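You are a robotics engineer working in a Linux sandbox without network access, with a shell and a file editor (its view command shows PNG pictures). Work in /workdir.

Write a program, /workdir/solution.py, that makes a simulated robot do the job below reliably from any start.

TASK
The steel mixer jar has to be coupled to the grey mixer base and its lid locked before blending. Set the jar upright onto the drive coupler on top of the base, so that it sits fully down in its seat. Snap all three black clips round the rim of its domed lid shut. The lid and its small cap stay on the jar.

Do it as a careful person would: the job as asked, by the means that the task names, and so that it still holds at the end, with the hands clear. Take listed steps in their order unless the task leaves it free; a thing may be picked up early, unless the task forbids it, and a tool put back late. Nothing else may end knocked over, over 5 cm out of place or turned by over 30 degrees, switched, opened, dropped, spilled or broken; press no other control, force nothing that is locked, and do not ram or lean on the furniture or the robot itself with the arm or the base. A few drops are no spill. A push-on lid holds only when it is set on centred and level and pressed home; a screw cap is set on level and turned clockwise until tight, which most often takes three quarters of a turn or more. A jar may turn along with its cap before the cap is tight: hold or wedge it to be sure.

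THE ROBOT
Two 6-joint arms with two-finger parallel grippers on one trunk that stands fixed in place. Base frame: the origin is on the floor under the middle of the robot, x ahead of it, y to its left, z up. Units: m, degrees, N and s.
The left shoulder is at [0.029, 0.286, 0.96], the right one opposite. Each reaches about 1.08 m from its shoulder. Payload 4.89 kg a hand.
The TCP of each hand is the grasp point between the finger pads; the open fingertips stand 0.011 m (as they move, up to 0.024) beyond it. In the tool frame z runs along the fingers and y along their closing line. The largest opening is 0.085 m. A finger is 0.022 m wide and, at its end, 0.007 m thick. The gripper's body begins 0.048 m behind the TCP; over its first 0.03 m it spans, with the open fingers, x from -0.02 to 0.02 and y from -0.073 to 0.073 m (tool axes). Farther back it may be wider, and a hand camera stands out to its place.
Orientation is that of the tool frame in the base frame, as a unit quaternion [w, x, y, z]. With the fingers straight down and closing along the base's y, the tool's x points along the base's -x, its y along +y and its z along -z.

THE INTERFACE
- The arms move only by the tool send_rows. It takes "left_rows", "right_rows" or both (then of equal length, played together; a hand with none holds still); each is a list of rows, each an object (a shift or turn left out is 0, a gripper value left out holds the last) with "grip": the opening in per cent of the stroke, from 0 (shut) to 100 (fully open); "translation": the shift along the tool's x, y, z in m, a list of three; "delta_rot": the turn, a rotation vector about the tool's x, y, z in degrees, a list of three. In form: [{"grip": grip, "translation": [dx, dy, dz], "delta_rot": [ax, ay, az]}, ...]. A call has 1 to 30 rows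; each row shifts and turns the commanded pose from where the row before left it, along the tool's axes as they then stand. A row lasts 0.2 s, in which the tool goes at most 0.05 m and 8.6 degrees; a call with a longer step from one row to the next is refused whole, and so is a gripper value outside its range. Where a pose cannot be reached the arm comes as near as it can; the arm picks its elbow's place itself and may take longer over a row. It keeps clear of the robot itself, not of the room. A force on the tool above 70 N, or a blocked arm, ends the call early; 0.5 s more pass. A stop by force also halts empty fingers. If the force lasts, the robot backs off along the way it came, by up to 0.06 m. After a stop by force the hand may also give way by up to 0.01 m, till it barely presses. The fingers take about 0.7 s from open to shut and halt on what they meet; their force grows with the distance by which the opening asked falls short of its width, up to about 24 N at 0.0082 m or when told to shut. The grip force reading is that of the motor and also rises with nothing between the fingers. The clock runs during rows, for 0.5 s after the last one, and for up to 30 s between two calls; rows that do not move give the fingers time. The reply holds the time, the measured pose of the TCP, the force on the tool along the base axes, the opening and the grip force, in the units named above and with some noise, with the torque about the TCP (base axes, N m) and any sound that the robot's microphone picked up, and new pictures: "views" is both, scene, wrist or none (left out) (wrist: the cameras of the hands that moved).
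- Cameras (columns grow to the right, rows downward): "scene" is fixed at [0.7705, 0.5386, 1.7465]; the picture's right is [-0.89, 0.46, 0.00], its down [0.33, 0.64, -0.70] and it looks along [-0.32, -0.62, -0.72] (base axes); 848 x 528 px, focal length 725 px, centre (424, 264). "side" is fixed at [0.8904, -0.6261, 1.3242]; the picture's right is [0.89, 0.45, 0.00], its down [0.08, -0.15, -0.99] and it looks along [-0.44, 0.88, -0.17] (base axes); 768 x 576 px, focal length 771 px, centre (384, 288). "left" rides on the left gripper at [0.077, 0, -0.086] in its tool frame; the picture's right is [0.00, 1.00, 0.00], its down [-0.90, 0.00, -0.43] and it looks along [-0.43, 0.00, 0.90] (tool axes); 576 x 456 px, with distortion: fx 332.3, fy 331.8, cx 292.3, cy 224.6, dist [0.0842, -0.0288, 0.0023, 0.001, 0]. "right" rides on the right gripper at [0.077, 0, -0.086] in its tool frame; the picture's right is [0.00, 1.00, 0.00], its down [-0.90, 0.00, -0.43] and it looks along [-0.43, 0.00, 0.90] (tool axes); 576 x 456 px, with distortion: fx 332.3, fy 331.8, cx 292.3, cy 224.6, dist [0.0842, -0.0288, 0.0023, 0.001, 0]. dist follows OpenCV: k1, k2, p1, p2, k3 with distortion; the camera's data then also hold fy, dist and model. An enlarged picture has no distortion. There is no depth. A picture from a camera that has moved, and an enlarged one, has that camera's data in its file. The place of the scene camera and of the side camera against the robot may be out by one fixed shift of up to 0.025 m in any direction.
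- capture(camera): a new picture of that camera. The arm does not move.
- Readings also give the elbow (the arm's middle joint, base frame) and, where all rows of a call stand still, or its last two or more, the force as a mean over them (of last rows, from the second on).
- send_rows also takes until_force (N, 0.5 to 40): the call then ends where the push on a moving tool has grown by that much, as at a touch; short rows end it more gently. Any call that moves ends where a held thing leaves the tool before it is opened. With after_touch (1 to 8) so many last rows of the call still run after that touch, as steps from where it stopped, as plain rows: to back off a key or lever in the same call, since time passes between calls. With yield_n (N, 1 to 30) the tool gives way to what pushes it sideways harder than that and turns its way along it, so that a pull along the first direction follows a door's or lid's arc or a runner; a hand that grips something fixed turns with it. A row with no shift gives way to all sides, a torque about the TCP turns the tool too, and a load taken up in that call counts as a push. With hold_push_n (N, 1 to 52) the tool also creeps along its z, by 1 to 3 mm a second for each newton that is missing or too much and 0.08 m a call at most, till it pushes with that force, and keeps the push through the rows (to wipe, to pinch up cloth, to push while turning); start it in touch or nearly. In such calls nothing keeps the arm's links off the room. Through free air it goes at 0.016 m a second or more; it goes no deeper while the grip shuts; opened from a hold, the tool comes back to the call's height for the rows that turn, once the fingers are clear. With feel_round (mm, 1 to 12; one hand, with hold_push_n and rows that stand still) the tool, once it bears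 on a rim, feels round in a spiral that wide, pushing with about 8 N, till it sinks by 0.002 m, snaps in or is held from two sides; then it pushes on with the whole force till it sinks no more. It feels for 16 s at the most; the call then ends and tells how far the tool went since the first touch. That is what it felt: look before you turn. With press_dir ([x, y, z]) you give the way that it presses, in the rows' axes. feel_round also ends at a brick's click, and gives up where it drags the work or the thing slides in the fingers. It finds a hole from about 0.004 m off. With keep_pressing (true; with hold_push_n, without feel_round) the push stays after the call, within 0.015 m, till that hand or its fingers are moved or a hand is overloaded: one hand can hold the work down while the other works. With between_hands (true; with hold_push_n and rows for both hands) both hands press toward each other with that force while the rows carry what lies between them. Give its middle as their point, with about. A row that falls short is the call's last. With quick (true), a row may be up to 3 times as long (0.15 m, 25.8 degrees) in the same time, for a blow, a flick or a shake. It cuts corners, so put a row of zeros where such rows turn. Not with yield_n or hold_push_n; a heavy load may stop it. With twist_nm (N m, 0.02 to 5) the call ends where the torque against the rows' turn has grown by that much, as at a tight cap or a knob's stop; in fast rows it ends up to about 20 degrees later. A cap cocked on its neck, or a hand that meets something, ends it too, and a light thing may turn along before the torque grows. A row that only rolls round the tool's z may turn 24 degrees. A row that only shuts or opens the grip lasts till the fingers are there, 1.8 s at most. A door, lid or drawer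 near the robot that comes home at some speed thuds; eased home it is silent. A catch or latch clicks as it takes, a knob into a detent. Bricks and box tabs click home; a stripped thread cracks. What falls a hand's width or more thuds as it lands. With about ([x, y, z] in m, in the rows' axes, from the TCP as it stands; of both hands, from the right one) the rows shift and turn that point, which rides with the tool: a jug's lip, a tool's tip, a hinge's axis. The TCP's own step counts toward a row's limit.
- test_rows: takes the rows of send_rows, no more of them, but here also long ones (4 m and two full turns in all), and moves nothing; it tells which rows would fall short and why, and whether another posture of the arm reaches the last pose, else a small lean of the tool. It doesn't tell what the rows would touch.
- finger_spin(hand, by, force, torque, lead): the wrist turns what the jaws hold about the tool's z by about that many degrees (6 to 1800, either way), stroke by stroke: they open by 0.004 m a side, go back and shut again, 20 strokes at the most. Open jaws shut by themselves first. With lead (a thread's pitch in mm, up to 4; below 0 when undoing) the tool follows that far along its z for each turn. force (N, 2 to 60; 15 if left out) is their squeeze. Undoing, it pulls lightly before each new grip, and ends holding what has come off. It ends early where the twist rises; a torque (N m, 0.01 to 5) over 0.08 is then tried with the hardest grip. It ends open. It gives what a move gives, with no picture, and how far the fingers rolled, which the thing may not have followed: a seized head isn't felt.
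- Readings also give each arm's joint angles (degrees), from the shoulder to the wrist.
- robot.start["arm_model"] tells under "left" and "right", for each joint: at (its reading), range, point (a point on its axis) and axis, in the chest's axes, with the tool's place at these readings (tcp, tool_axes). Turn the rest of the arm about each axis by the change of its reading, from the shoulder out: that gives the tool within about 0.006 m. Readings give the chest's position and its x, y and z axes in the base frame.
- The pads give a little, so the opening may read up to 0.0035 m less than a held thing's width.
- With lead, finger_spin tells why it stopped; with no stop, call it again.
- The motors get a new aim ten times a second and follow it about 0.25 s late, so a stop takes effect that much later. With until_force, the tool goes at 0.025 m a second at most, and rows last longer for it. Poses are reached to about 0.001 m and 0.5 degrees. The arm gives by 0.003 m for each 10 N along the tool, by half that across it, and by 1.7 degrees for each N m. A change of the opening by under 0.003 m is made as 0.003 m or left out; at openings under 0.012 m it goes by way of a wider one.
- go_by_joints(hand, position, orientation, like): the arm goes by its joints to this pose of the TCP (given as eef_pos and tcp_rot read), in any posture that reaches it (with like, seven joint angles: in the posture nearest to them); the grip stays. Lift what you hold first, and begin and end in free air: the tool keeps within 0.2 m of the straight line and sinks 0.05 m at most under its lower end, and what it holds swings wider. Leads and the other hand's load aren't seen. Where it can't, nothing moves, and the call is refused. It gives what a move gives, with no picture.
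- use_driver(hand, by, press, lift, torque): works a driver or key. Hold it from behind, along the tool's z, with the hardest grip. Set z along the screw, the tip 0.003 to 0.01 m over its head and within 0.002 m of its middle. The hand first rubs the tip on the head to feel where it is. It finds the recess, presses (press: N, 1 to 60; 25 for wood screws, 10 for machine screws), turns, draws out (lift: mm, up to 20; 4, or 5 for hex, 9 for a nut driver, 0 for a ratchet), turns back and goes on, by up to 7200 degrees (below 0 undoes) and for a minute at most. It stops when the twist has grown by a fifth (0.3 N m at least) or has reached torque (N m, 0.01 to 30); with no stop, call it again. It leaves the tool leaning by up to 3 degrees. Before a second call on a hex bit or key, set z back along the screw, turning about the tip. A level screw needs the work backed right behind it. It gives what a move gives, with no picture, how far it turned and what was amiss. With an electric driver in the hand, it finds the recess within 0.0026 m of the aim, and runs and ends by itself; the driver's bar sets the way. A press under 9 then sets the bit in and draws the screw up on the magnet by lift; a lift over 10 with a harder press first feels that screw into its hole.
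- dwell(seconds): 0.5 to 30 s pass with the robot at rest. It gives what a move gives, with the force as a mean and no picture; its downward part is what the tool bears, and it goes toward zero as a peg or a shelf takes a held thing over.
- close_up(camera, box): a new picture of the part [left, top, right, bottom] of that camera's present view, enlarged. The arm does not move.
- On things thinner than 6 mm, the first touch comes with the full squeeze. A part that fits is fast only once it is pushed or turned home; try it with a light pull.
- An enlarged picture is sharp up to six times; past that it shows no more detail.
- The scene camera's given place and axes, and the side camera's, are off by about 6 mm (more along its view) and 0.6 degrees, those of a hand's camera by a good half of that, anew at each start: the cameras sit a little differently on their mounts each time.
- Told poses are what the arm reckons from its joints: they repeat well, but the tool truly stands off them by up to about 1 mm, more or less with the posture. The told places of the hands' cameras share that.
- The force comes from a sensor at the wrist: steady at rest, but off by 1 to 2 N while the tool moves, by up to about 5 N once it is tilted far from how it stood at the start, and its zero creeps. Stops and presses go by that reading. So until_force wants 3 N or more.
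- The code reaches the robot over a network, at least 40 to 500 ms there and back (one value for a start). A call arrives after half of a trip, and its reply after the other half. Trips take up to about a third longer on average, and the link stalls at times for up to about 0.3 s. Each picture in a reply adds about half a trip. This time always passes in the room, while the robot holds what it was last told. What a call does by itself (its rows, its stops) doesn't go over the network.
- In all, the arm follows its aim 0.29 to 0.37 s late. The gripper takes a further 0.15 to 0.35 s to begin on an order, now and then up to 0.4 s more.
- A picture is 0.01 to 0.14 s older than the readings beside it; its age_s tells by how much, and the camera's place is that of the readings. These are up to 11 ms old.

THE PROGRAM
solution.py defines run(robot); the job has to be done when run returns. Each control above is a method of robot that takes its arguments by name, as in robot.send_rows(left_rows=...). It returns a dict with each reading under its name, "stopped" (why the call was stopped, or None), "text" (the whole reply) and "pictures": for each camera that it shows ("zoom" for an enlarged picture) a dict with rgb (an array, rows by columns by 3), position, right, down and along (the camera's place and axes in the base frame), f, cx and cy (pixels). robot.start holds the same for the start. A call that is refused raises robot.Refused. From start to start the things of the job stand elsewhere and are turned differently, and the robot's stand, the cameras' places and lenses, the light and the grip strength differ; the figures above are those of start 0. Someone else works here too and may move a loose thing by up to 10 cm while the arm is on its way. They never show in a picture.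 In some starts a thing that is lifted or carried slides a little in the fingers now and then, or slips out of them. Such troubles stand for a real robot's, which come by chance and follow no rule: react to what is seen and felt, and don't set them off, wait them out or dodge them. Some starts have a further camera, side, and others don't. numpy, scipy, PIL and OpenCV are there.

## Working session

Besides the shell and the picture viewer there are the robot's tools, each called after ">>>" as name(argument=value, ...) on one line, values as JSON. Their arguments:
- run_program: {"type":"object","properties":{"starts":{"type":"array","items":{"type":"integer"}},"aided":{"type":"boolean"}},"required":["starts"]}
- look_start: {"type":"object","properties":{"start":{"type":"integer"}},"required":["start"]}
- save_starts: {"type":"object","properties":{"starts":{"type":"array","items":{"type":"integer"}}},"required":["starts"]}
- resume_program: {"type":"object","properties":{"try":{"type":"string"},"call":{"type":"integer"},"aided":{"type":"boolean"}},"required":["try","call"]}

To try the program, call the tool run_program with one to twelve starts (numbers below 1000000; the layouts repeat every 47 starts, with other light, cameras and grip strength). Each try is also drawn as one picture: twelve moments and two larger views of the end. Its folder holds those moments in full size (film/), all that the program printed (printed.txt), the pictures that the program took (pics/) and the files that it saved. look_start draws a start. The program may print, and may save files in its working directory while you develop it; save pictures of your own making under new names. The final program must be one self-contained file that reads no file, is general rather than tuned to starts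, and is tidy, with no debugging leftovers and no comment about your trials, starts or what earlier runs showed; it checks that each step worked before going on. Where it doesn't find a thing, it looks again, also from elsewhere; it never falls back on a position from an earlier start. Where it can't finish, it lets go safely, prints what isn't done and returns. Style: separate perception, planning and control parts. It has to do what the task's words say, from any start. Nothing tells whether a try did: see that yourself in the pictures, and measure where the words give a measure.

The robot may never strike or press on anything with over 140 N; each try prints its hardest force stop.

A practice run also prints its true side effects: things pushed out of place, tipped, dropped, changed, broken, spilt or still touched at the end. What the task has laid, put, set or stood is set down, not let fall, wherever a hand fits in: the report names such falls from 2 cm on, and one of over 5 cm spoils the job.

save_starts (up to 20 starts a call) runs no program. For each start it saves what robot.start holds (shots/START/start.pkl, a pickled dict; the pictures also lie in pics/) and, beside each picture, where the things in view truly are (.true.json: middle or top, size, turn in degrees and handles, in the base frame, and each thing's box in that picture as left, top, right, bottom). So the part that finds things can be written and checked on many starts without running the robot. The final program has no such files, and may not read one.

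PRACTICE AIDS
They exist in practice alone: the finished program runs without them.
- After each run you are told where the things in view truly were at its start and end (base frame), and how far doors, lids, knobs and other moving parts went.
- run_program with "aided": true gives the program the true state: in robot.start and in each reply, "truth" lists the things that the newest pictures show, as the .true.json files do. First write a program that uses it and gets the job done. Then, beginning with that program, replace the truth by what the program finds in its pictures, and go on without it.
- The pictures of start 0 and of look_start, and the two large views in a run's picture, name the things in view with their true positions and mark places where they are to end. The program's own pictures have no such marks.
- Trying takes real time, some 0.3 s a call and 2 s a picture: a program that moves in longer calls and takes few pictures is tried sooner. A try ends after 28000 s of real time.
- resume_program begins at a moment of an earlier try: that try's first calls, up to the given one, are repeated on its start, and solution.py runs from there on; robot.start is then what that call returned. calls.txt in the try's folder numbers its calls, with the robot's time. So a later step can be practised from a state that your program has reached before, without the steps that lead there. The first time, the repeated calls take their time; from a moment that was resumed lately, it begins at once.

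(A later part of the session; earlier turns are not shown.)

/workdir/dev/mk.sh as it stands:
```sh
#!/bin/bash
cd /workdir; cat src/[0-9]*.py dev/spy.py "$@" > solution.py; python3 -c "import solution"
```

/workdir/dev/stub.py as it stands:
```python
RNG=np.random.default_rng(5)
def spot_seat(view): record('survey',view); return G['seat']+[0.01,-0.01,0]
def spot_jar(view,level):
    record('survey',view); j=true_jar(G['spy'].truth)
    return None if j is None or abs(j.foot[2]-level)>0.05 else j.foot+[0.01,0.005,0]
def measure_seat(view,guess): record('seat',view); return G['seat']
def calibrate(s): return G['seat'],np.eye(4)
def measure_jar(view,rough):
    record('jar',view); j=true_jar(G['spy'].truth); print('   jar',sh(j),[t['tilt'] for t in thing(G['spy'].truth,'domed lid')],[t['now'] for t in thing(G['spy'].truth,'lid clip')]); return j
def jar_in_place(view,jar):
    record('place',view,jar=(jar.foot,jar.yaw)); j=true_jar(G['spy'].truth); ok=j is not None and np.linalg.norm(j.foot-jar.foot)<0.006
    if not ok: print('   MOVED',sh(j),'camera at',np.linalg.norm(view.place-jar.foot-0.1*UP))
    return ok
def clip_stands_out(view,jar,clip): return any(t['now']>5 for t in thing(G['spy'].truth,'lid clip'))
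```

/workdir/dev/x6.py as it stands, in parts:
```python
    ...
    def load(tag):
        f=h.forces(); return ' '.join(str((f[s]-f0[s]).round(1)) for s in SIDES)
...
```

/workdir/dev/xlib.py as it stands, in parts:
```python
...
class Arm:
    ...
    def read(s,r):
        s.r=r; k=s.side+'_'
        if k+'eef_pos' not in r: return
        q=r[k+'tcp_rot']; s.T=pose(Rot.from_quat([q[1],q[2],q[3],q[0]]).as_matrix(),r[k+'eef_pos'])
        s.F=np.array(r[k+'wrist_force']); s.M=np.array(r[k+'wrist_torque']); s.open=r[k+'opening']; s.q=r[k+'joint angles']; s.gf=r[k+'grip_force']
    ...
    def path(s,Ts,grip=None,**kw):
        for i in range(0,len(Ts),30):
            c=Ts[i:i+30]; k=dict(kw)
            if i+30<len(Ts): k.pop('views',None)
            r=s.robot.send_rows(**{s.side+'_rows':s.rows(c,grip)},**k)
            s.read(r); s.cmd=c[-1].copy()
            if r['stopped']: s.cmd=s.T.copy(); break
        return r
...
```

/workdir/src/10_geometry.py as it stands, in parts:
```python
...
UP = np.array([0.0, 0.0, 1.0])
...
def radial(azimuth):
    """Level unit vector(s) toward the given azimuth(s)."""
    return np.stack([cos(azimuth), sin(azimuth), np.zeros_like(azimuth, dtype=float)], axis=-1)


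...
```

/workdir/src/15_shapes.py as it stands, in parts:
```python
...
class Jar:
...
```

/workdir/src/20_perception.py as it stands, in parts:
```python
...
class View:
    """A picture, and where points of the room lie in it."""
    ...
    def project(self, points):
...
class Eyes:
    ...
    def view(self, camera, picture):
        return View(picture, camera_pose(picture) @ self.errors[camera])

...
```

```bash
cd /workdir && bash dev/mk.sh dev/stub.py && cat runs/014_start2/printed.txt | head -40
```

```text
   jar [401. 115. 900.] 75.0 [0] [95.0, 95.0, 95.0]
72 turn_jar left -45
   jar [403. 114. 900.] 31.0 [0] [95.0, 95.0, 95.0]
104 take_up 92.5 9.7
      F [-0.4 -0.3  0.2]      F [ 0.3 -0.1  0. ]      F [ 0.3  0.  -0.2]      F [-0.1  0.1 -0.1]124 let_in 95.0 [0. 0. 0.]
   jar [ 700.   99. 1080.] 33.0 [0] [95.0, 95.0, 95.0]
   ! send_rows 153.8 None click
156 press_clip (0, True)
   ! send_rows 178.2 None click
180 press_clip (1, True)
   ! send_rows 192.3 None click
194 press_clip (2, True)
   jar [ 700.   99. 1080.] 33.0 [0] [-0.0, -0.0, -0.0]
```

>>> run_program(starts=[0,3,5,7,8,9], aided=true)

```text
start 0: the program ran to its end; ended at 206 s after 70 calls; force stops 0; side effects: none; picture: runs/015_start0/film.png
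truly, at the start (base frame, m): steel mixer jar middle [0.495, 0.066, 0.986], turned 23.0 degrees; mixer jar seat top [0.8, 0.1, 1.08], turned -90.0 degrees; lid clip middle [0.4, 0.065, 1.094], turned to 95.0 degrees (shut 0.0, open 95.0); lid clip middle [0.519, -0.01, 1.094], turned to 95.0 degrees (shut 0.0, open 95.0); lid clip middle [0.523, 0.127, 1.094], turned to 95.0 degrees (shut 0.0, open 95.0); small feed cap middle [0.48, 0.06, 1.165], turned 23.0 degrees; domed lid middle [0.48, 0.06, 1.111], turned 23.0 degrees
truly, at the end (base frame, m): steel mixer jar middle [0.813, 0.107, 1.166], turned 28.0 degrees; mixer jar seat top [0.8, 0.1, 1.08], turned -90.0 degrees; lid clip middle [0.719, 0.097, 1.259], turned to -0.0 degrees (shut 0.0, open 95.0); lid clip middle [0.844, 0.034, 1.259], turned to -0.0 degrees (shut 0.0, open 95.0); lid clip middle [0.836, 0.171, 1.259], turned to -0.0 degrees (shut 0.0, open 95.0)
truly, parts that move: lid clip turns from 0 (shut) to 95 (open) degrees: 95 at the start, 95 to 95 on the way, 95 at the end; lid clip turns from 0 (shut) to 95 (open) degrees: 95 at the start, 95 to 95 on the way, 95 at the end; lid clip turns from 0 (shut) to 95 (open) degrees: 95 at the start, 95 to 95 on the way, 95 at the end; drive coupler turns from 0 (shut) to 360 (open) degrees: -0 at the start, -3 to 2.2 on the way, 1.6 at the end; overload reset button slides from 0 (shut) to 3 (open) mm: -0 at the start, -0 to -0 on the way, -0 at the end; speed dial turns from 0 (shut) to 120 (open) degrees: 0 at the start, 0 to 0 on the way, 0 at the end; lid clip turns from 0 (shut) to 95 (open) degrees: 95 at the start, 95 to 95 on the way, 95 at the end; lid clip turns from 0 (shut) to 95 (open) degrees: 95 at the start, 95 to 95 on the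 way, 95 at the end
   jar [480.  60. 900.] 23.0 [0] [95.0, 95.0, 95.0]
82 take_up 90.0 10.2
      F [-0.3 -0.   0.2]      F [-0.4  0.1  0.8]      F [-0.7  0.1  0.1]      F [-1.2 -1.1  0. ]106 let_in 95.0 [0. 0. 0.]
   jar [ 799.  100. 1080.] 28.0 [0] [95.0, 95.0, 95.0]
   ! send_rows 136.7 None click
139 press_clip (0, True)
   ! send_rows 151.0 None click
153 press_clip (1, True)
   ! send_rows 177.5 None click
180 press_clip (2, True)
   jar [ 799.  100. 1080.] 28.0 [0] [-0.0, -0.0, -0.0]

start 3: the program ran to its end; ended at 262 s after 115 calls; force stops 0; side effects: none; picture: runs/015_start3/film.png
truly, at the start (base frame, m): steel mixer jar middle [0.378, 0.145, 0.986], turned 11.0 degrees; mixer jar seat top [0.7, 0.15, 1.08], turned -90.0 degrees; lid clip middle [0.284, 0.162, 1.094], turned to 95.0 degrees (shut 0.0, open 95.0); lid clip middle [0.387, 0.066, 1.094], turned to 95.0 degrees (shut 0.0, open 95.0); lid clip middle [0.418, 0.199, 1.094], turned to 95.0 degrees (shut 0.0, open 95.0); small feed cap middle [0.362, 0.142, 1.165], turned 11.0 degrees; domed lid middle [0.362, 0.142, 1.111], turned 11.0 degrees
truly, at the end (base frame, m): steel mixer jar middle [0.715, 0.154, 1.166], turned 11.0 degrees; mixer jar seat top [0.7, 0.15, 1.08], turned -90.0 degrees; lid clip middle [0.621, 0.172, 1.259], turned to 0.0 degrees (shut 0.0, open 95.0); lid clip middle [0.724, 0.075, 1.259], turned to -0.0 degrees (shut 0.0, open 95.0); lid clip middle [0.755, 0.209, 1.259], turned to -0.0 degrees (shut 0.0, open 95.0)
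truly, parts that move: lid clip turns from 0 (shut) to 95 (open) degrees: 95 at the start, 95 to 95 on the way, 95 at the end; lid clip turns from 0 (shut) to 95 (open) degrees: 95 at the start, 95 to 95 on the way, 95 at the end; lid clip turns from 0 (shut) to 95 (open) degrees: 95 at the start, 95 to 95 on the way, 95 at the end; drive coupler turns from 0 (shut) to 360 (open) degrees: -0 at the start, -9.9 to -0 on the way, -7.5 at the end; overload reset button slides from 0 (shut) to 3 (open) mm: -0 at the start, -0 to -0 on the way, -0 at the end; speed dial turns from 0 (shut) to 120 (open) degrees: 0 at the start, 0 to 0 on the way, -0 at the end; top drawer slides from 0 (shut) to 475 (open) mm: 0 at the start, 0 to 0 on the way, 0 at the end; lid clip turns from 0 (shut) to 95 (open) degrees: 95 at the start, 95 to 95 on the way, 95 at the end
   jar [362. 142. 900.] 11.0 [0] [95.0, 95.0, 95.0]
80 take_up 92.5 9.6
      F [-0.   0.2  0.8]      F [-0.1  0.1 -0.1]      F [-2.9  2.  10.3]99 missed [0. 0. 0.] -26
      F [1.3 2.2 9.8]107 missed [-2.5  1.   0. ] -105
      F [-0.8 -2.3 10. ]114 missed [-1.5  3.5  0. ] 64
      F [ 1.3 -3.  10.6]122 missed [-3.   2.5  0. ] 144
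      F [-1.1 -0.9  8.9]129 missed [-1.   1.5  0. ] 20
      F [ 1.7 -0.7 10.7]137 missed [-3.  0.  0.] 135
      F [-1.3  1.  10.8]144 missed [-1.5 -2.   0. ] -26
      F [ 3.   0.5 11.8]152 missed [-3.5 -2.   0. ] -156
      F [-1.   2.2 10.4]160 missed [-1.5  0.   0. ] -69
      F [-1.5  1.2  0.4]      F [-1.3  0.6  0.3]172 let_in 95.0 [-2.  2.  0.]
   jar [ 699.  152. 1080.] 11.0 [0] [95.0, 95.0, 95.0]
   ! send_rows 205.4 None click
208 press_clip (0, True)
   ! send_rows 218.3 None click
221 press_clip (1, True)
   ! send_rows 240.1 None click
242 press_clip (2, True)
   jar [ 699.  151. 1080.] 11.0 [0] [0.0, -0.0, -0.0]

start 5: the program ran to its end; ended at 293 s after 101 calls; force stops 0; side effects: none; picture: runs/015_start5/film.png
truly, at the start (base frame, m): steel mixer jar middle [0.475, -0.256, 0.986], turned -76.0 degrees; mixer jar seat top [0.8, 0.15, 1.08], turned -90.0 degrees; lid clip middle [0.487, -0.162, 1.094], turned to 95.0 degrees (shut 0.0, open 95.0); lid clip middle [0.396, -0.269, 1.094], turned to 95.0 degrees (shut 0.0, open 95.0); lid clip middle [0.531, -0.293, 1.094], turned to 95.0 degrees (shut 0.0, open 95.0); small feed cap middle [0.471, -0.24, 1.165], turned -76.0 degrees; domed lid middle [0.471, -0.24, 1.111], turned -76.0 degrees; overload reset button middle [0.746, 0.089, 1.032], slid to -0.0 (shut 0.0, open 0.003)
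truly, at the end (base frame, m): steel mixer jar middle [0.817, 0.152, 1.166], turned 4.0 degrees; mixer jar seat top [0.8, 0.15, 1.08], turned -90.0 degrees; lid clip middle [0.727, 0.182, 1.259], turned to -0.0 degrees (shut 0.0, open 95.0); lid clip middle [0.815, 0.072, 1.259], turned to -0.0 degrees (shut 0.0, open 95.0); lid clip middle [0.864, 0.201, 1.259], turned to -0.0 degrees (shut 0.0, open 95.0)
truly, parts that move: lid clip turns from 0 (shut) to 95 (open) degrees: 95 at the start, 95 to 95 on the way, 95 at the end; lid clip turns from 0 (shut) to 95 (open) degrees: 95 at the start, 95 to 95 on the way, 95 at the end; lid clip turns from 0 (shut) to 95 (open) degrees: 95 at the start, 95 to 95 on the way, 95 at the end; overload reset button slides from 0 (shut) to 3 (open) mm: -0 at the start, -0 to -0 on the way, -0 at the end; drive coupler turns from 0 (shut) to 360 (open) degrees: -0 at the start, -0 to 41.8 on the way, 33.4 at the end; speed dial turns from 0 (shut) to 120 (open) degrees: 0 at the start, 0 to 0 on the way, -0 at the end; lid clip turns from 0 (shut) to 95 (open) degrees: 95 at the start, 95 to 95 on the way, 95 at the end; lid clip turns from 0 (shut) to 95 (open) degrees: 95 at the start, 95 to 95 on the way, 95 at the end
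   jar [ 471. -240.  900.] -76.0 [0] [95.0, 95.0, 95.0]
110 turn_jar right 65
   jar [ 472. -239.  900.] -12.0 [0] [95.0, 95.0, 95.0]
158 take_up 87.5 10.0
      F [-0.  -0.5  0.3]      F [ 0.2 -0.  -0.2]      F [ 0.3 -0.6  0. ]      F [0.4 0.1 8.9]193 ratchet [85.0, 107.5]
      F [ 0.4  0.  -0.3]199 let_in 97.5 [0. 0. 0.]
   jar [ 801.  150. 1080.] 3.0 [0] [95.0, 95.0, 95.0]
   ! send_rows 231.4 None click
234 press_clip (0, True)
   ! send_rows 244.6 None click
247 press_clip (1, True)
   ! send_rows 268.8 None click
271 press_clip (2, True)
   jar [ 801.  151. 1080.] 4.0 [0] [-0.0, -0.0, -0.0]

start 7: the program ran to its end; ended at 217 s after 89 calls; force stops 0; side effects: none; picture: runs/015_start7/film.png
truly, at the start (base frame, m): steel mixer jar middle [0.483, -0.122, 0.986], turned 108.0 degrees; mixer jar seat top [0.8, 0.2, 1.08], turned -90.0 degrees; lid clip middle [0.477, -0.217, 1.094], turned to 95.0 degrees (shut 0.0, open 95.0); lid clip middle [0.561, -0.103, 1.094], turned to 95.0 degrees (shut 0.0, open 95.0); lid clip middle [0.424, -0.089, 1.094], turned to 95.0 degrees (shut 0.0, open 95.0); small feed cap middle [0.488, -0.137, 1.165], turned 108.0 degrees; domed lid middle [0.488, -0.137, 1.111], turned 108.0 degrees
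truly, at the end (base frame, m): steel mixer jar middle [0.784, 0.206, 1.166], turned 157.0 degrees; mixer jar seat top [0.8, 0.2, 1.08], turned -90.0 degrees; lid clip middle [0.852, 0.14, 1.259], turned to -0.0 degrees (shut 0.0, open 95.0); lid clip middle [0.821, 0.278, 1.259], turned to -0.0 degrees (shut 0.0, open 95.0); lid clip middle [0.72, 0.184, 1.259], turned to -0.0 degrees (shut 0.0, open 95.0)
truly, parts that move: lid clip turns from 0 (shut) to 95 (open) degrees: 95 at the start, 95 to 95 on the way, 95 at the end; lid clip turns from 0 (shut) to 95 (open) degrees: 95 at the start, 95 to 95 on the way, 95 at the end; lid clip turns from 0 (shut) to 95 (open) degrees: 95 at the start, 95 to 95 on the way, 95 at the end; drive coupler turns from 0 (shut) to 360 (open) degrees: -0 at the start, -0 to 7.8 on the way, 7.8 at the end; overload reset button slides from 0 (shut) to 3 (open) mm: -0 at the start, -0 to -0 on the way, -0 at the end; speed dial turns from 0 (shut) to 120 (open) degrees: 0 at the start, 0 to 0 on the way, 0 at the end; lid clip turns from 0 (shut) to 95 (open) degrees: 95 at the start, 95 to 95 on the way, 95 at the end; lid clip turns from 0 (shut) to 95 (open) degrees: 95 at the start, 95 to 95 on the way, 95 at the end
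   jar [ 488. -137.  900.] 108.0 [0] [95.0, 95.0, 95.0]
69 turn_jar left 40
   jar [ 487. -138.  900.] 147.0 [0] [95.0, 95.0, 95.0]
98 take_up 85.0 9.3
      F [-0.2 -0.2 -0.3]      F [0.5 0.5 0.2]      F [-0.1 -0.4 -0.5]      F [-0.  -0.  -0.7]120 let_in 95.0 [0. 0. 0.]
   jar [ 800.  199. 1080.] 157.0 [0] [95.0, 95.0, 95.0]
   ! send_rows 149.5 None click
151 press_clip (0, True)
   ! send_rows 176.0 None click
178 press_clip (1, True)
   ! send_rows 202.7 None click
205 press_clip (2, True)
   jar [ 799.  200. 1080.] 157.0 [0] [-0.0, -0.0, -0.0]

start 8: the program ran to its end; ended at 210 s after 77 calls; force stops 0; side effects: none; picture: runs/015_start8/film.png
truly, at the start (base frame, m): steel mixer jar middle [0.445, -0.059, 0.986], turned 47.0 degrees; mixer jar seat top [0.75, 0.15, 1.08], turned -90.0 degrees; lid clip middle [0.359, -0.1, 1.094], turned to 95.0 degrees (shut 0.0, open 95.0); lid clip middle [0.499, -0.118, 1.094], turned to 95.0 degrees (shut 0.0, open 95.0); lid clip middle [0.445, 0.008, 1.094], turned to 95.0 degrees (shut 0.0, open 95.0); small feed cap middle [0.434, -0.071, 1.165], turned 47.0 degrees; domed lid middle [0.434, -0.071, 1.111], turned 47.0 degrees; overload reset button middle [0.696, 0.089, 1.032], slid to -0.0 (shut 0.0, open 0.003); speed dial middle [0.662, 0.103, 0.97], turned to 0.0 degrees (shut 0.0, open 120.0); drive coupler middle [0.75, 0.15, 1.075], turned to -0.0 degrees (shut 0.0, open 360.0)
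truly, at the end (base frame, m): steel mixer jar middle [0.762, 0.158, 1.166], turned 37.0 degrees; mixer jar seat top [0.75, 0.15, 1.08], turned -90.0 degrees; lid clip middle [0.67, 0.133, 1.259], turned to -0.0 degrees (shut 0.0, open 95.0); lid clip middle [0.805, 0.091, 1.259], turned to -0.0 degrees (shut 0.0, open 95.0); lid clip middle [0.774, 0.225, 1.259], turned to -0.0 degrees (shut 0.0, open 95.0)
truly, parts that move: lid clip turns from 0 (shut) to 95 (open) degrees: 95 at the start, 95 to 95 on the way, 95 at the end; lid clip turns from 0 (shut) to 95 (open) degrees: 95 at the start, 95 to 95 on the way, 95 at the end; lid clip turns from 0 (shut) to 95 (open) degrees: 95 at the start, 95 to 95 on the way, 95 at the end; overload reset button slides from 0 (shut) to 3 (open) mm: -0 at the start, -0 to -0 on the way, -0 at the end; speed dial turns from 0 (shut) to 120 (open) degrees: 0 at the start, 0 to 0 on the way, -0 at the end; drive coupler turns from 0 (shut) to 360 (open) degrees: -0 at the start, -0 to 11.4 on the way, 8.2 at the end; lid clip turns from 0 (shut) to 95 (open) degrees: 95 at the start, 95 to 95 on the way, 95 at the end; lid clip turns from 0 (shut) to 95 (open) degrees: 95 at the start, 95 to 95 on the way, 95 at the end
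   jar [434. -71. 900.] 47.0 [0] [95.0, 95.0, 95.0]
80 take_up 107.5 9.4
      F [ 0.2  0.5 -0.2]      F [-0.2 -0.4  0.6]      F [ 0.7 -2.7  9. ]101 missed [0. 0. 0.] 102
      F [ 0.4 -0.5  0.7]      F [-0.1  0.   0.3]113 let_in 97.5 [ 0.5 -2.5  0. ]
   jar [ 750.  148. 1080.] 38.0 [0] [95.0, 95.0, 95.0]
   ! send_rows 140.5 None click
143 press_clip (0, True)
   ! send_rows 166.6 None click
169 press_clip (1, True)
   ! send_rows 181.0 None click
183 press_clip (2, True)
   jar [ 749.  149. 1080.] 37.0 [0] [-0.0, -0.0, -0.0]

start 9: the program ran to its end; ended at 254 s after 104 calls; force stops 0; side effects: none; picture: runs/015_start9/film.png
truly, at the start (base frame, m): steel mixer jar middle [0.464, 0.025, 0.986], turned -93.0 degrees; mixer jar seat top [0.75, 0.15, 1.08], turned -90.0 degrees; lid clip middle [0.503, 0.111, 1.094], turned to 95.0 degrees (shut 0.0, open 95.0); lid clip middle [0.385, 0.036, 1.094], turned to 95.0 degrees (shut 0.0, open 95.0); lid clip middle [0.507, -0.027, 1.094], turned to 95.0 degrees (shut 0.0, open 95.0); small feed cap middle [0.465, 0.041, 1.165], turned -93.0 degrees; domed lid middle [0.465, 0.041, 1.111], turned -93.0 degrees
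truly, at the end (base frame, m): steel mixer jar middle [0.767, 0.15, 1.166], turned 3.0 degrees; mixer jar seat top [0.75, 0.15, 1.08], turned -90.0 degrees; lid clip middle [0.677, 0.181, 1.259], turned to -0.0 degrees (shut 0.0, open 95.0); lid clip middle [0.764, 0.07, 1.259], turned to -0.0 degrees (shut 0.0, open 95.0); lid clip middle [0.815, 0.198, 1.259], turned to -0.0 degrees (shut 0.0, open 95.0)
truly, parts that move: lid clip turns from 0 (shut) to 95 (open) degrees: 95 at the start, 95 to 95 on the way, 95 at the end; lid clip turns from 0 (shut) to 95 (open) degrees: 95 at the start, 95 to 95 on the way, 95 at the end; lid clip turns from 0 (shut) to 95 (open) degrees: 95 at the start, 95 to 95 on the way, 95 at the end; drive coupler turns from 0 (shut) to 360 (open) degrees: -0 at the start, -5 to 12.4 on the way, -5 at the end; overload reset button slides from 0 (shut) to 3 (open) mm: -0 at the start, -0 to -0 on the way, -0 at the end; speed dial turns from 0 (shut) to 120 (open) degrees: 0 at the start, 0 to 0 on the way, -0 at the end; top drawer slides from 0 (shut) to 475 (open) mm: 0 at the start, 0 to 0 on the way, 0 at the end; lid clip turns from 0 (shut) to 95 (open) degrees: 95 at the start, 95 to 95 on the way, 95 at the end
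   jar [465.  41. 900.] -93.0 [0] [95.0, 95.0, 95.0]
80 turn_jar right 80
   jar [465.  42. 900.] -14.0 [0] [95.0, 95.0, 95.0]
124 take_up 90.0 10.2
      F [-0.6  0.   0.5]      F [-0.8  0.5  0.1]      F [0.1 2.1 6.8]141 missed [0. 0. 0.] -88
      F [ 0.4 -0.8 -0.9]      F [-0.3  0.7  8.4]158 ratchet [85.0, 110.0]
      F [0.3 0.3 0.4]163 let_in 97.5 [0.  2.5 0. ]
   jar [ 750.  150. 1080.] 2.0 [0] [95.0, 95.0, 95.0]
   ! send_rows 195.4 None click
197 press_clip (0, True)
   ! send_rows 209.1 None click
211 press_clip (1, True)
   ! send_rows 231.4 None click
233 press_clip (2, True)
   jar [ 751.  149. 1080.] 3.0 [0] [-0.0, -0.0, -0.0]
```

```bash
cd /workdir && cat > dev/recs.py <<'EOF'
import pickle,glob,sys,os,numpy as np,cv2
sys.path.insert(0,'/workdir')
src=''.join(open(f).read() for f in sorted(glob.glob('/workdir/src/[0-9]*.py')))
exec(compile(src,'src','exec'),globals())
np.set_printoptions(precision=4,suppress=True,linewidth=170)
def thing(tr,name): return [t for t in tr or [] if t['name']==name]
def true_jar(tr):
    l=thing(tr,'domed lid')
    return Jar(np.array(l[0]['centre'])-0.211*UP,l[0]['yaw']) if l else None
def runs(pat='0[1-9][0-9]_*',least=14):
    for d in sorted(glob.glob('/workdir/runs/'+pat)):
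        if int(os.path.basename(d)[:3])>=least and os.path.exists(d+'/rec.pkl'):
            R=pickle.load(open(d+'/rec.pkl','rb'))
            if R and R[0].get('truth'): yield os.path.basename(d),R
def sheet(ims,cols,w,path='/workdir/dev/a.png'):
    ims=[np.ascontiguousarray(i if i.ndim==3 else np.dstack([i]*3)).astype(np.uint8) for i in ims]
    ims=[cv2.resize(i,(w,int(i.shape[0]*w/i.shape[1])),interpolation=cv2.INTER_AREA) for i in ims]
    h=max(i.shape[0] for i in ims); rows=-(-len(ims)//cols)
    S=np.zeros((rows*h,cols*w,3),np.uint8)
    for k,i in enumerate(ims): S[k//cols*h:k//cols*h+i.shape[0],k%cols*w:k%cols*w+w]=i
    cv2.imwrite(path,S[...,::-1])
EOF
cat > dev/t3.py <<'EOF'
from recs import *
S=[];J=[];P=[]
for n,R in runs():
    print(n,[(r['tag'],r['picture']['rgb'].shape[:2],round(r['picture']['f'])) for r in R][:12])
    S+=[r['picture']['rgb'] for r in R if r['tag']=='seat'][:2]
    J+=[r['picture']['rgb'] for r in R if r['tag']=='jar'][::2][:2]
sheet(S,5,380,'/workdir/dev/a.png'); sheet(J,5,380,'/workdir/dev/b.png')
EOF
cd dev && python3 t3.py
```

```text
014_start1 [('survey', (528, 848), 703), ('seat', (454, 576), 497), ('seat', (454, 576), 799), ('seat', (454, 576), 799), ('seat', (454, 576), 799), ('survey', (528, 848), 703), ('survey', (528, 848), 703), ('survey', (454, 576), 341), ('jar', (454, 576), 493), ('place', (456, 576), 332), ('place', (456, 576), 332), ('place', (456, 576), 332)]
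014_start2 [('survey', (528, 848), 725), ('seat', (454, 576), 496), ('seat', (454, 576), 799), ('seat', (454, 576), 799), ('seat', (454, 576), 799), ('survey', (528, 848), 725), ('survey', (528, 848), 725), ('survey', (454, 576), 341), ('jar', (454, 576), 493), ('place', (456, 576), 332), ('place', (456, 576), 332), ('jar', (454, 576), 493)]
014_start4 [('survey', (528, 848), 566), ('seat', (454, 576), 497), ('seat', (454, 576), 799), ('seat', (454, 576), 799), ('seat', (454, 576), 799), ('survey', (528, 848), 566), ('survey', (528, 848), 566), ('survey', (454, 576), 341), ('jar', (454, 576), 494), ('place', (456, 576), 332), ('place', (456, 576), 332), ('jar', (454, 576), 494)]
014_start6 [('survey', (528, 848), 489), ('seat', (454, 576), 496), ('seat', (454, 576), 799), ('seat', (454, 576), 799), ('seat', (454, 576), 799), ('survey', (528, 848), 489), ('survey', (528, 848), 489), ('survey', (454, 576), 341), ('survey', (454, 576), 341), ('survey', (454, 576), 341), ('jar', (454, 576), 494), ('place', (456, 576), 332)]
015_start0 [('survey', (528, 848), 725), ('seat', (454, 576), 496), ('seat', (454, 576), 803), ('seat', (454, 576), 799), ('seat', (454, 576), 799), ('survey', (528, 848), 725), ('survey', (528, 848), 725), ('survey', (454, 576), 341), ('jar', (454, 576), 494), ('place', (456, 576), 332), ('place', (456, 576), 332), ('place', (456, 576), 332)]
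015_start3 [('survey', (528, 848), 725), ('seat', (454, 576), 496), ('seat', (454, 576), 795), ('seat', (454, 576), 799), ('seat', (454, 576), 795), ('survey', (528, 848), 725), ('survey', (528, 848), 725), ('survey', (454, 576), 341), ('jar', (454, 576), 494), ('place', (456, 576), 332), ('place', (456, 576), 332), ('place', (456, 576), 332)]
015_start5 [('survey', (528, 848), 725), ('seat', (454, 576), 497), ('seat', (454, 576), 799), ('seat', (454, 576), 799), ('seat', (454, 576), 799), ('survey', (528, 848), 725), ('survey', (528, 848), 725), ('survey', (454, 576), 341), ('survey', (454, 576), 341), ('survey', (454, 576), 341), ('jar', (454, 576), 494), ('place', (456, 576), 332)]
015_start7 [('survey', (528, 848), 560), ('seat', (454, 576), 496), ('seat', (454, 576), 799), ('seat', (454, 576), 803), ('seat', (454, 576), 799), ('survey', (528, 848), 560), ('survey', (528, 848), 560), ('survey', (454, 576), 341), ('jar', (454, 576), 494), ('place', (456, 576), 332), ('place', (456, 576), 332), ('jar', (454, 576), 494)]
015_start8 [('survey', (528, 848), 725), ('seat', (454, 576), 496), ('seat', (454, 576), 799), ('seat', (454, 576), 799), ('seat', (454, 576), 799), ('survey', (528, 848), 725), ('survey', (528, 848), 725), ('survey', (454, 576), 341), ('jar', (454, 576), 493), ('place', (456, 576), 332), ('place', (456, 576), 332), ('place', (456, 576), 332)]
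015_start9 [('survey', (528, 848), 725), ('seat', (454, 576), 496), ('seat', (454, 576), 803), ('seat', (454, 576), 795), ('seat', (454, 576), 799), ('survey', (528, 848), 725), ('survey', (528, 848), 725), ('survey', (454, 576), 341), ('jar', (454, 576), 494), ('place', (456, 576), 332), ('place', (456, 576), 332), ('jar', (454, 576), 496)]
```

View /workdir/dev/a.png

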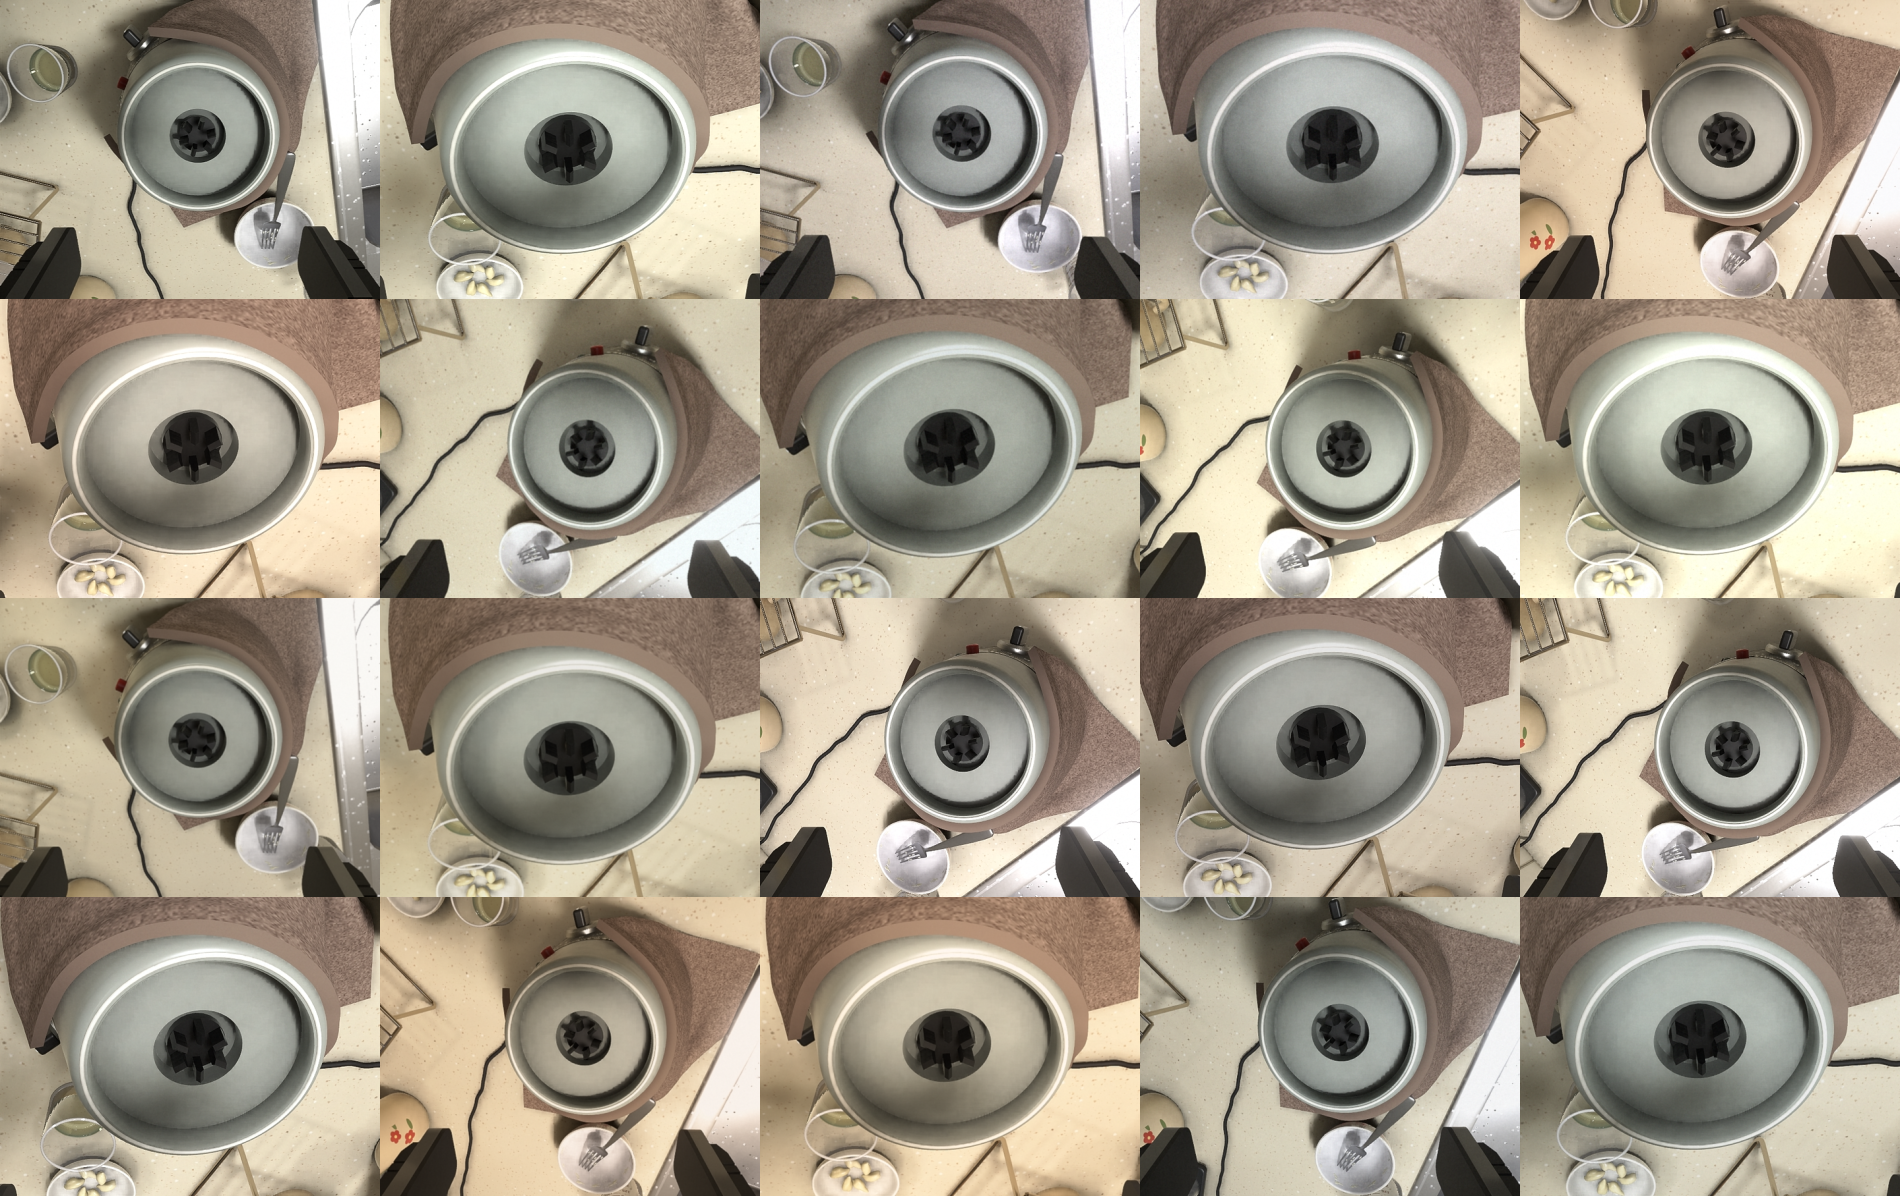

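View /workdir/dev/b.png

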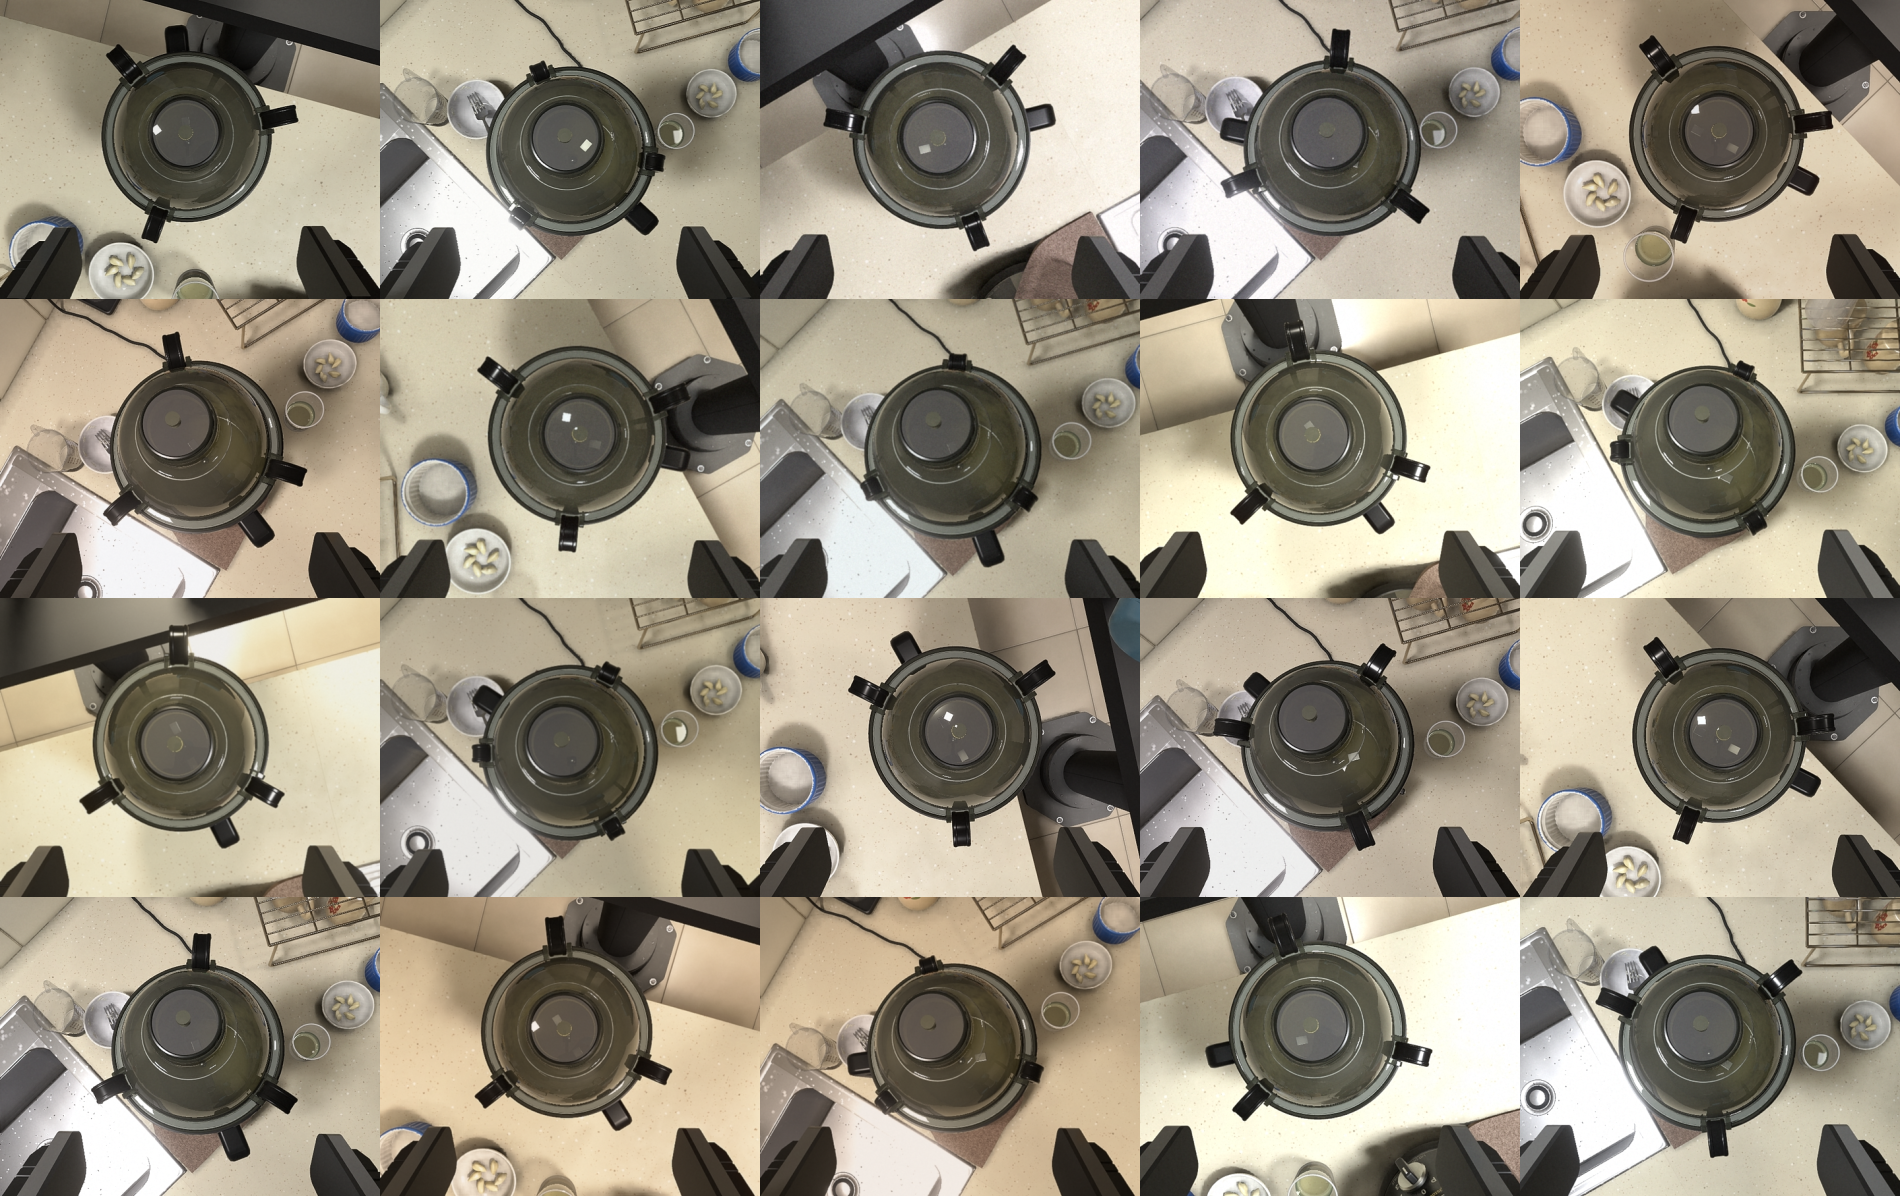

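```bash
cd /workdir/dev && cat > t4.py <<'EOF'
from recs import *
def polar(view,c,r0,r1,n=160,m=720,yaw=0):
    az=np.arange(m)*360/m+yaw; r=np.linspace(r1,r0,n)
    P=c+r[:,None,None]*radial(az)[None]
    px=(view.project(P)-0.5).astype(np.float32)
    return cv2.remap(np.asarray(view.picture['rgb']),px,None,cv2.INTER_LINEAR)
A=[];B=[]
for n,R in list(runs())[:8:2]:
    for r in [r for r in R if r['tag']=='seat']:
        v=View(r['picture'],r['pose'])
        A.append(np.vstack([polar(v,r['seat']+0.016*UP,0.045,0.07,100),polar(v,r['seat'],0.012,0.035,60)]))
for n,R in list(runs())[:8]:
    js=[r for r in R if r['tag']=='jar']
    for r in (js[0],js[-1]):
        v=View(r['picture'],r['pose']); j=true_jar(r['truth'])
        B.append(polar(v,j.foot+0.175*UP,0.055,0.115,180,yaw=j.yaw-40))
sheet(A,2,900,'a.png'); sheet(B,2,900,'b.png')
EOF
python3 t4.py
```

```text
(no output)
```

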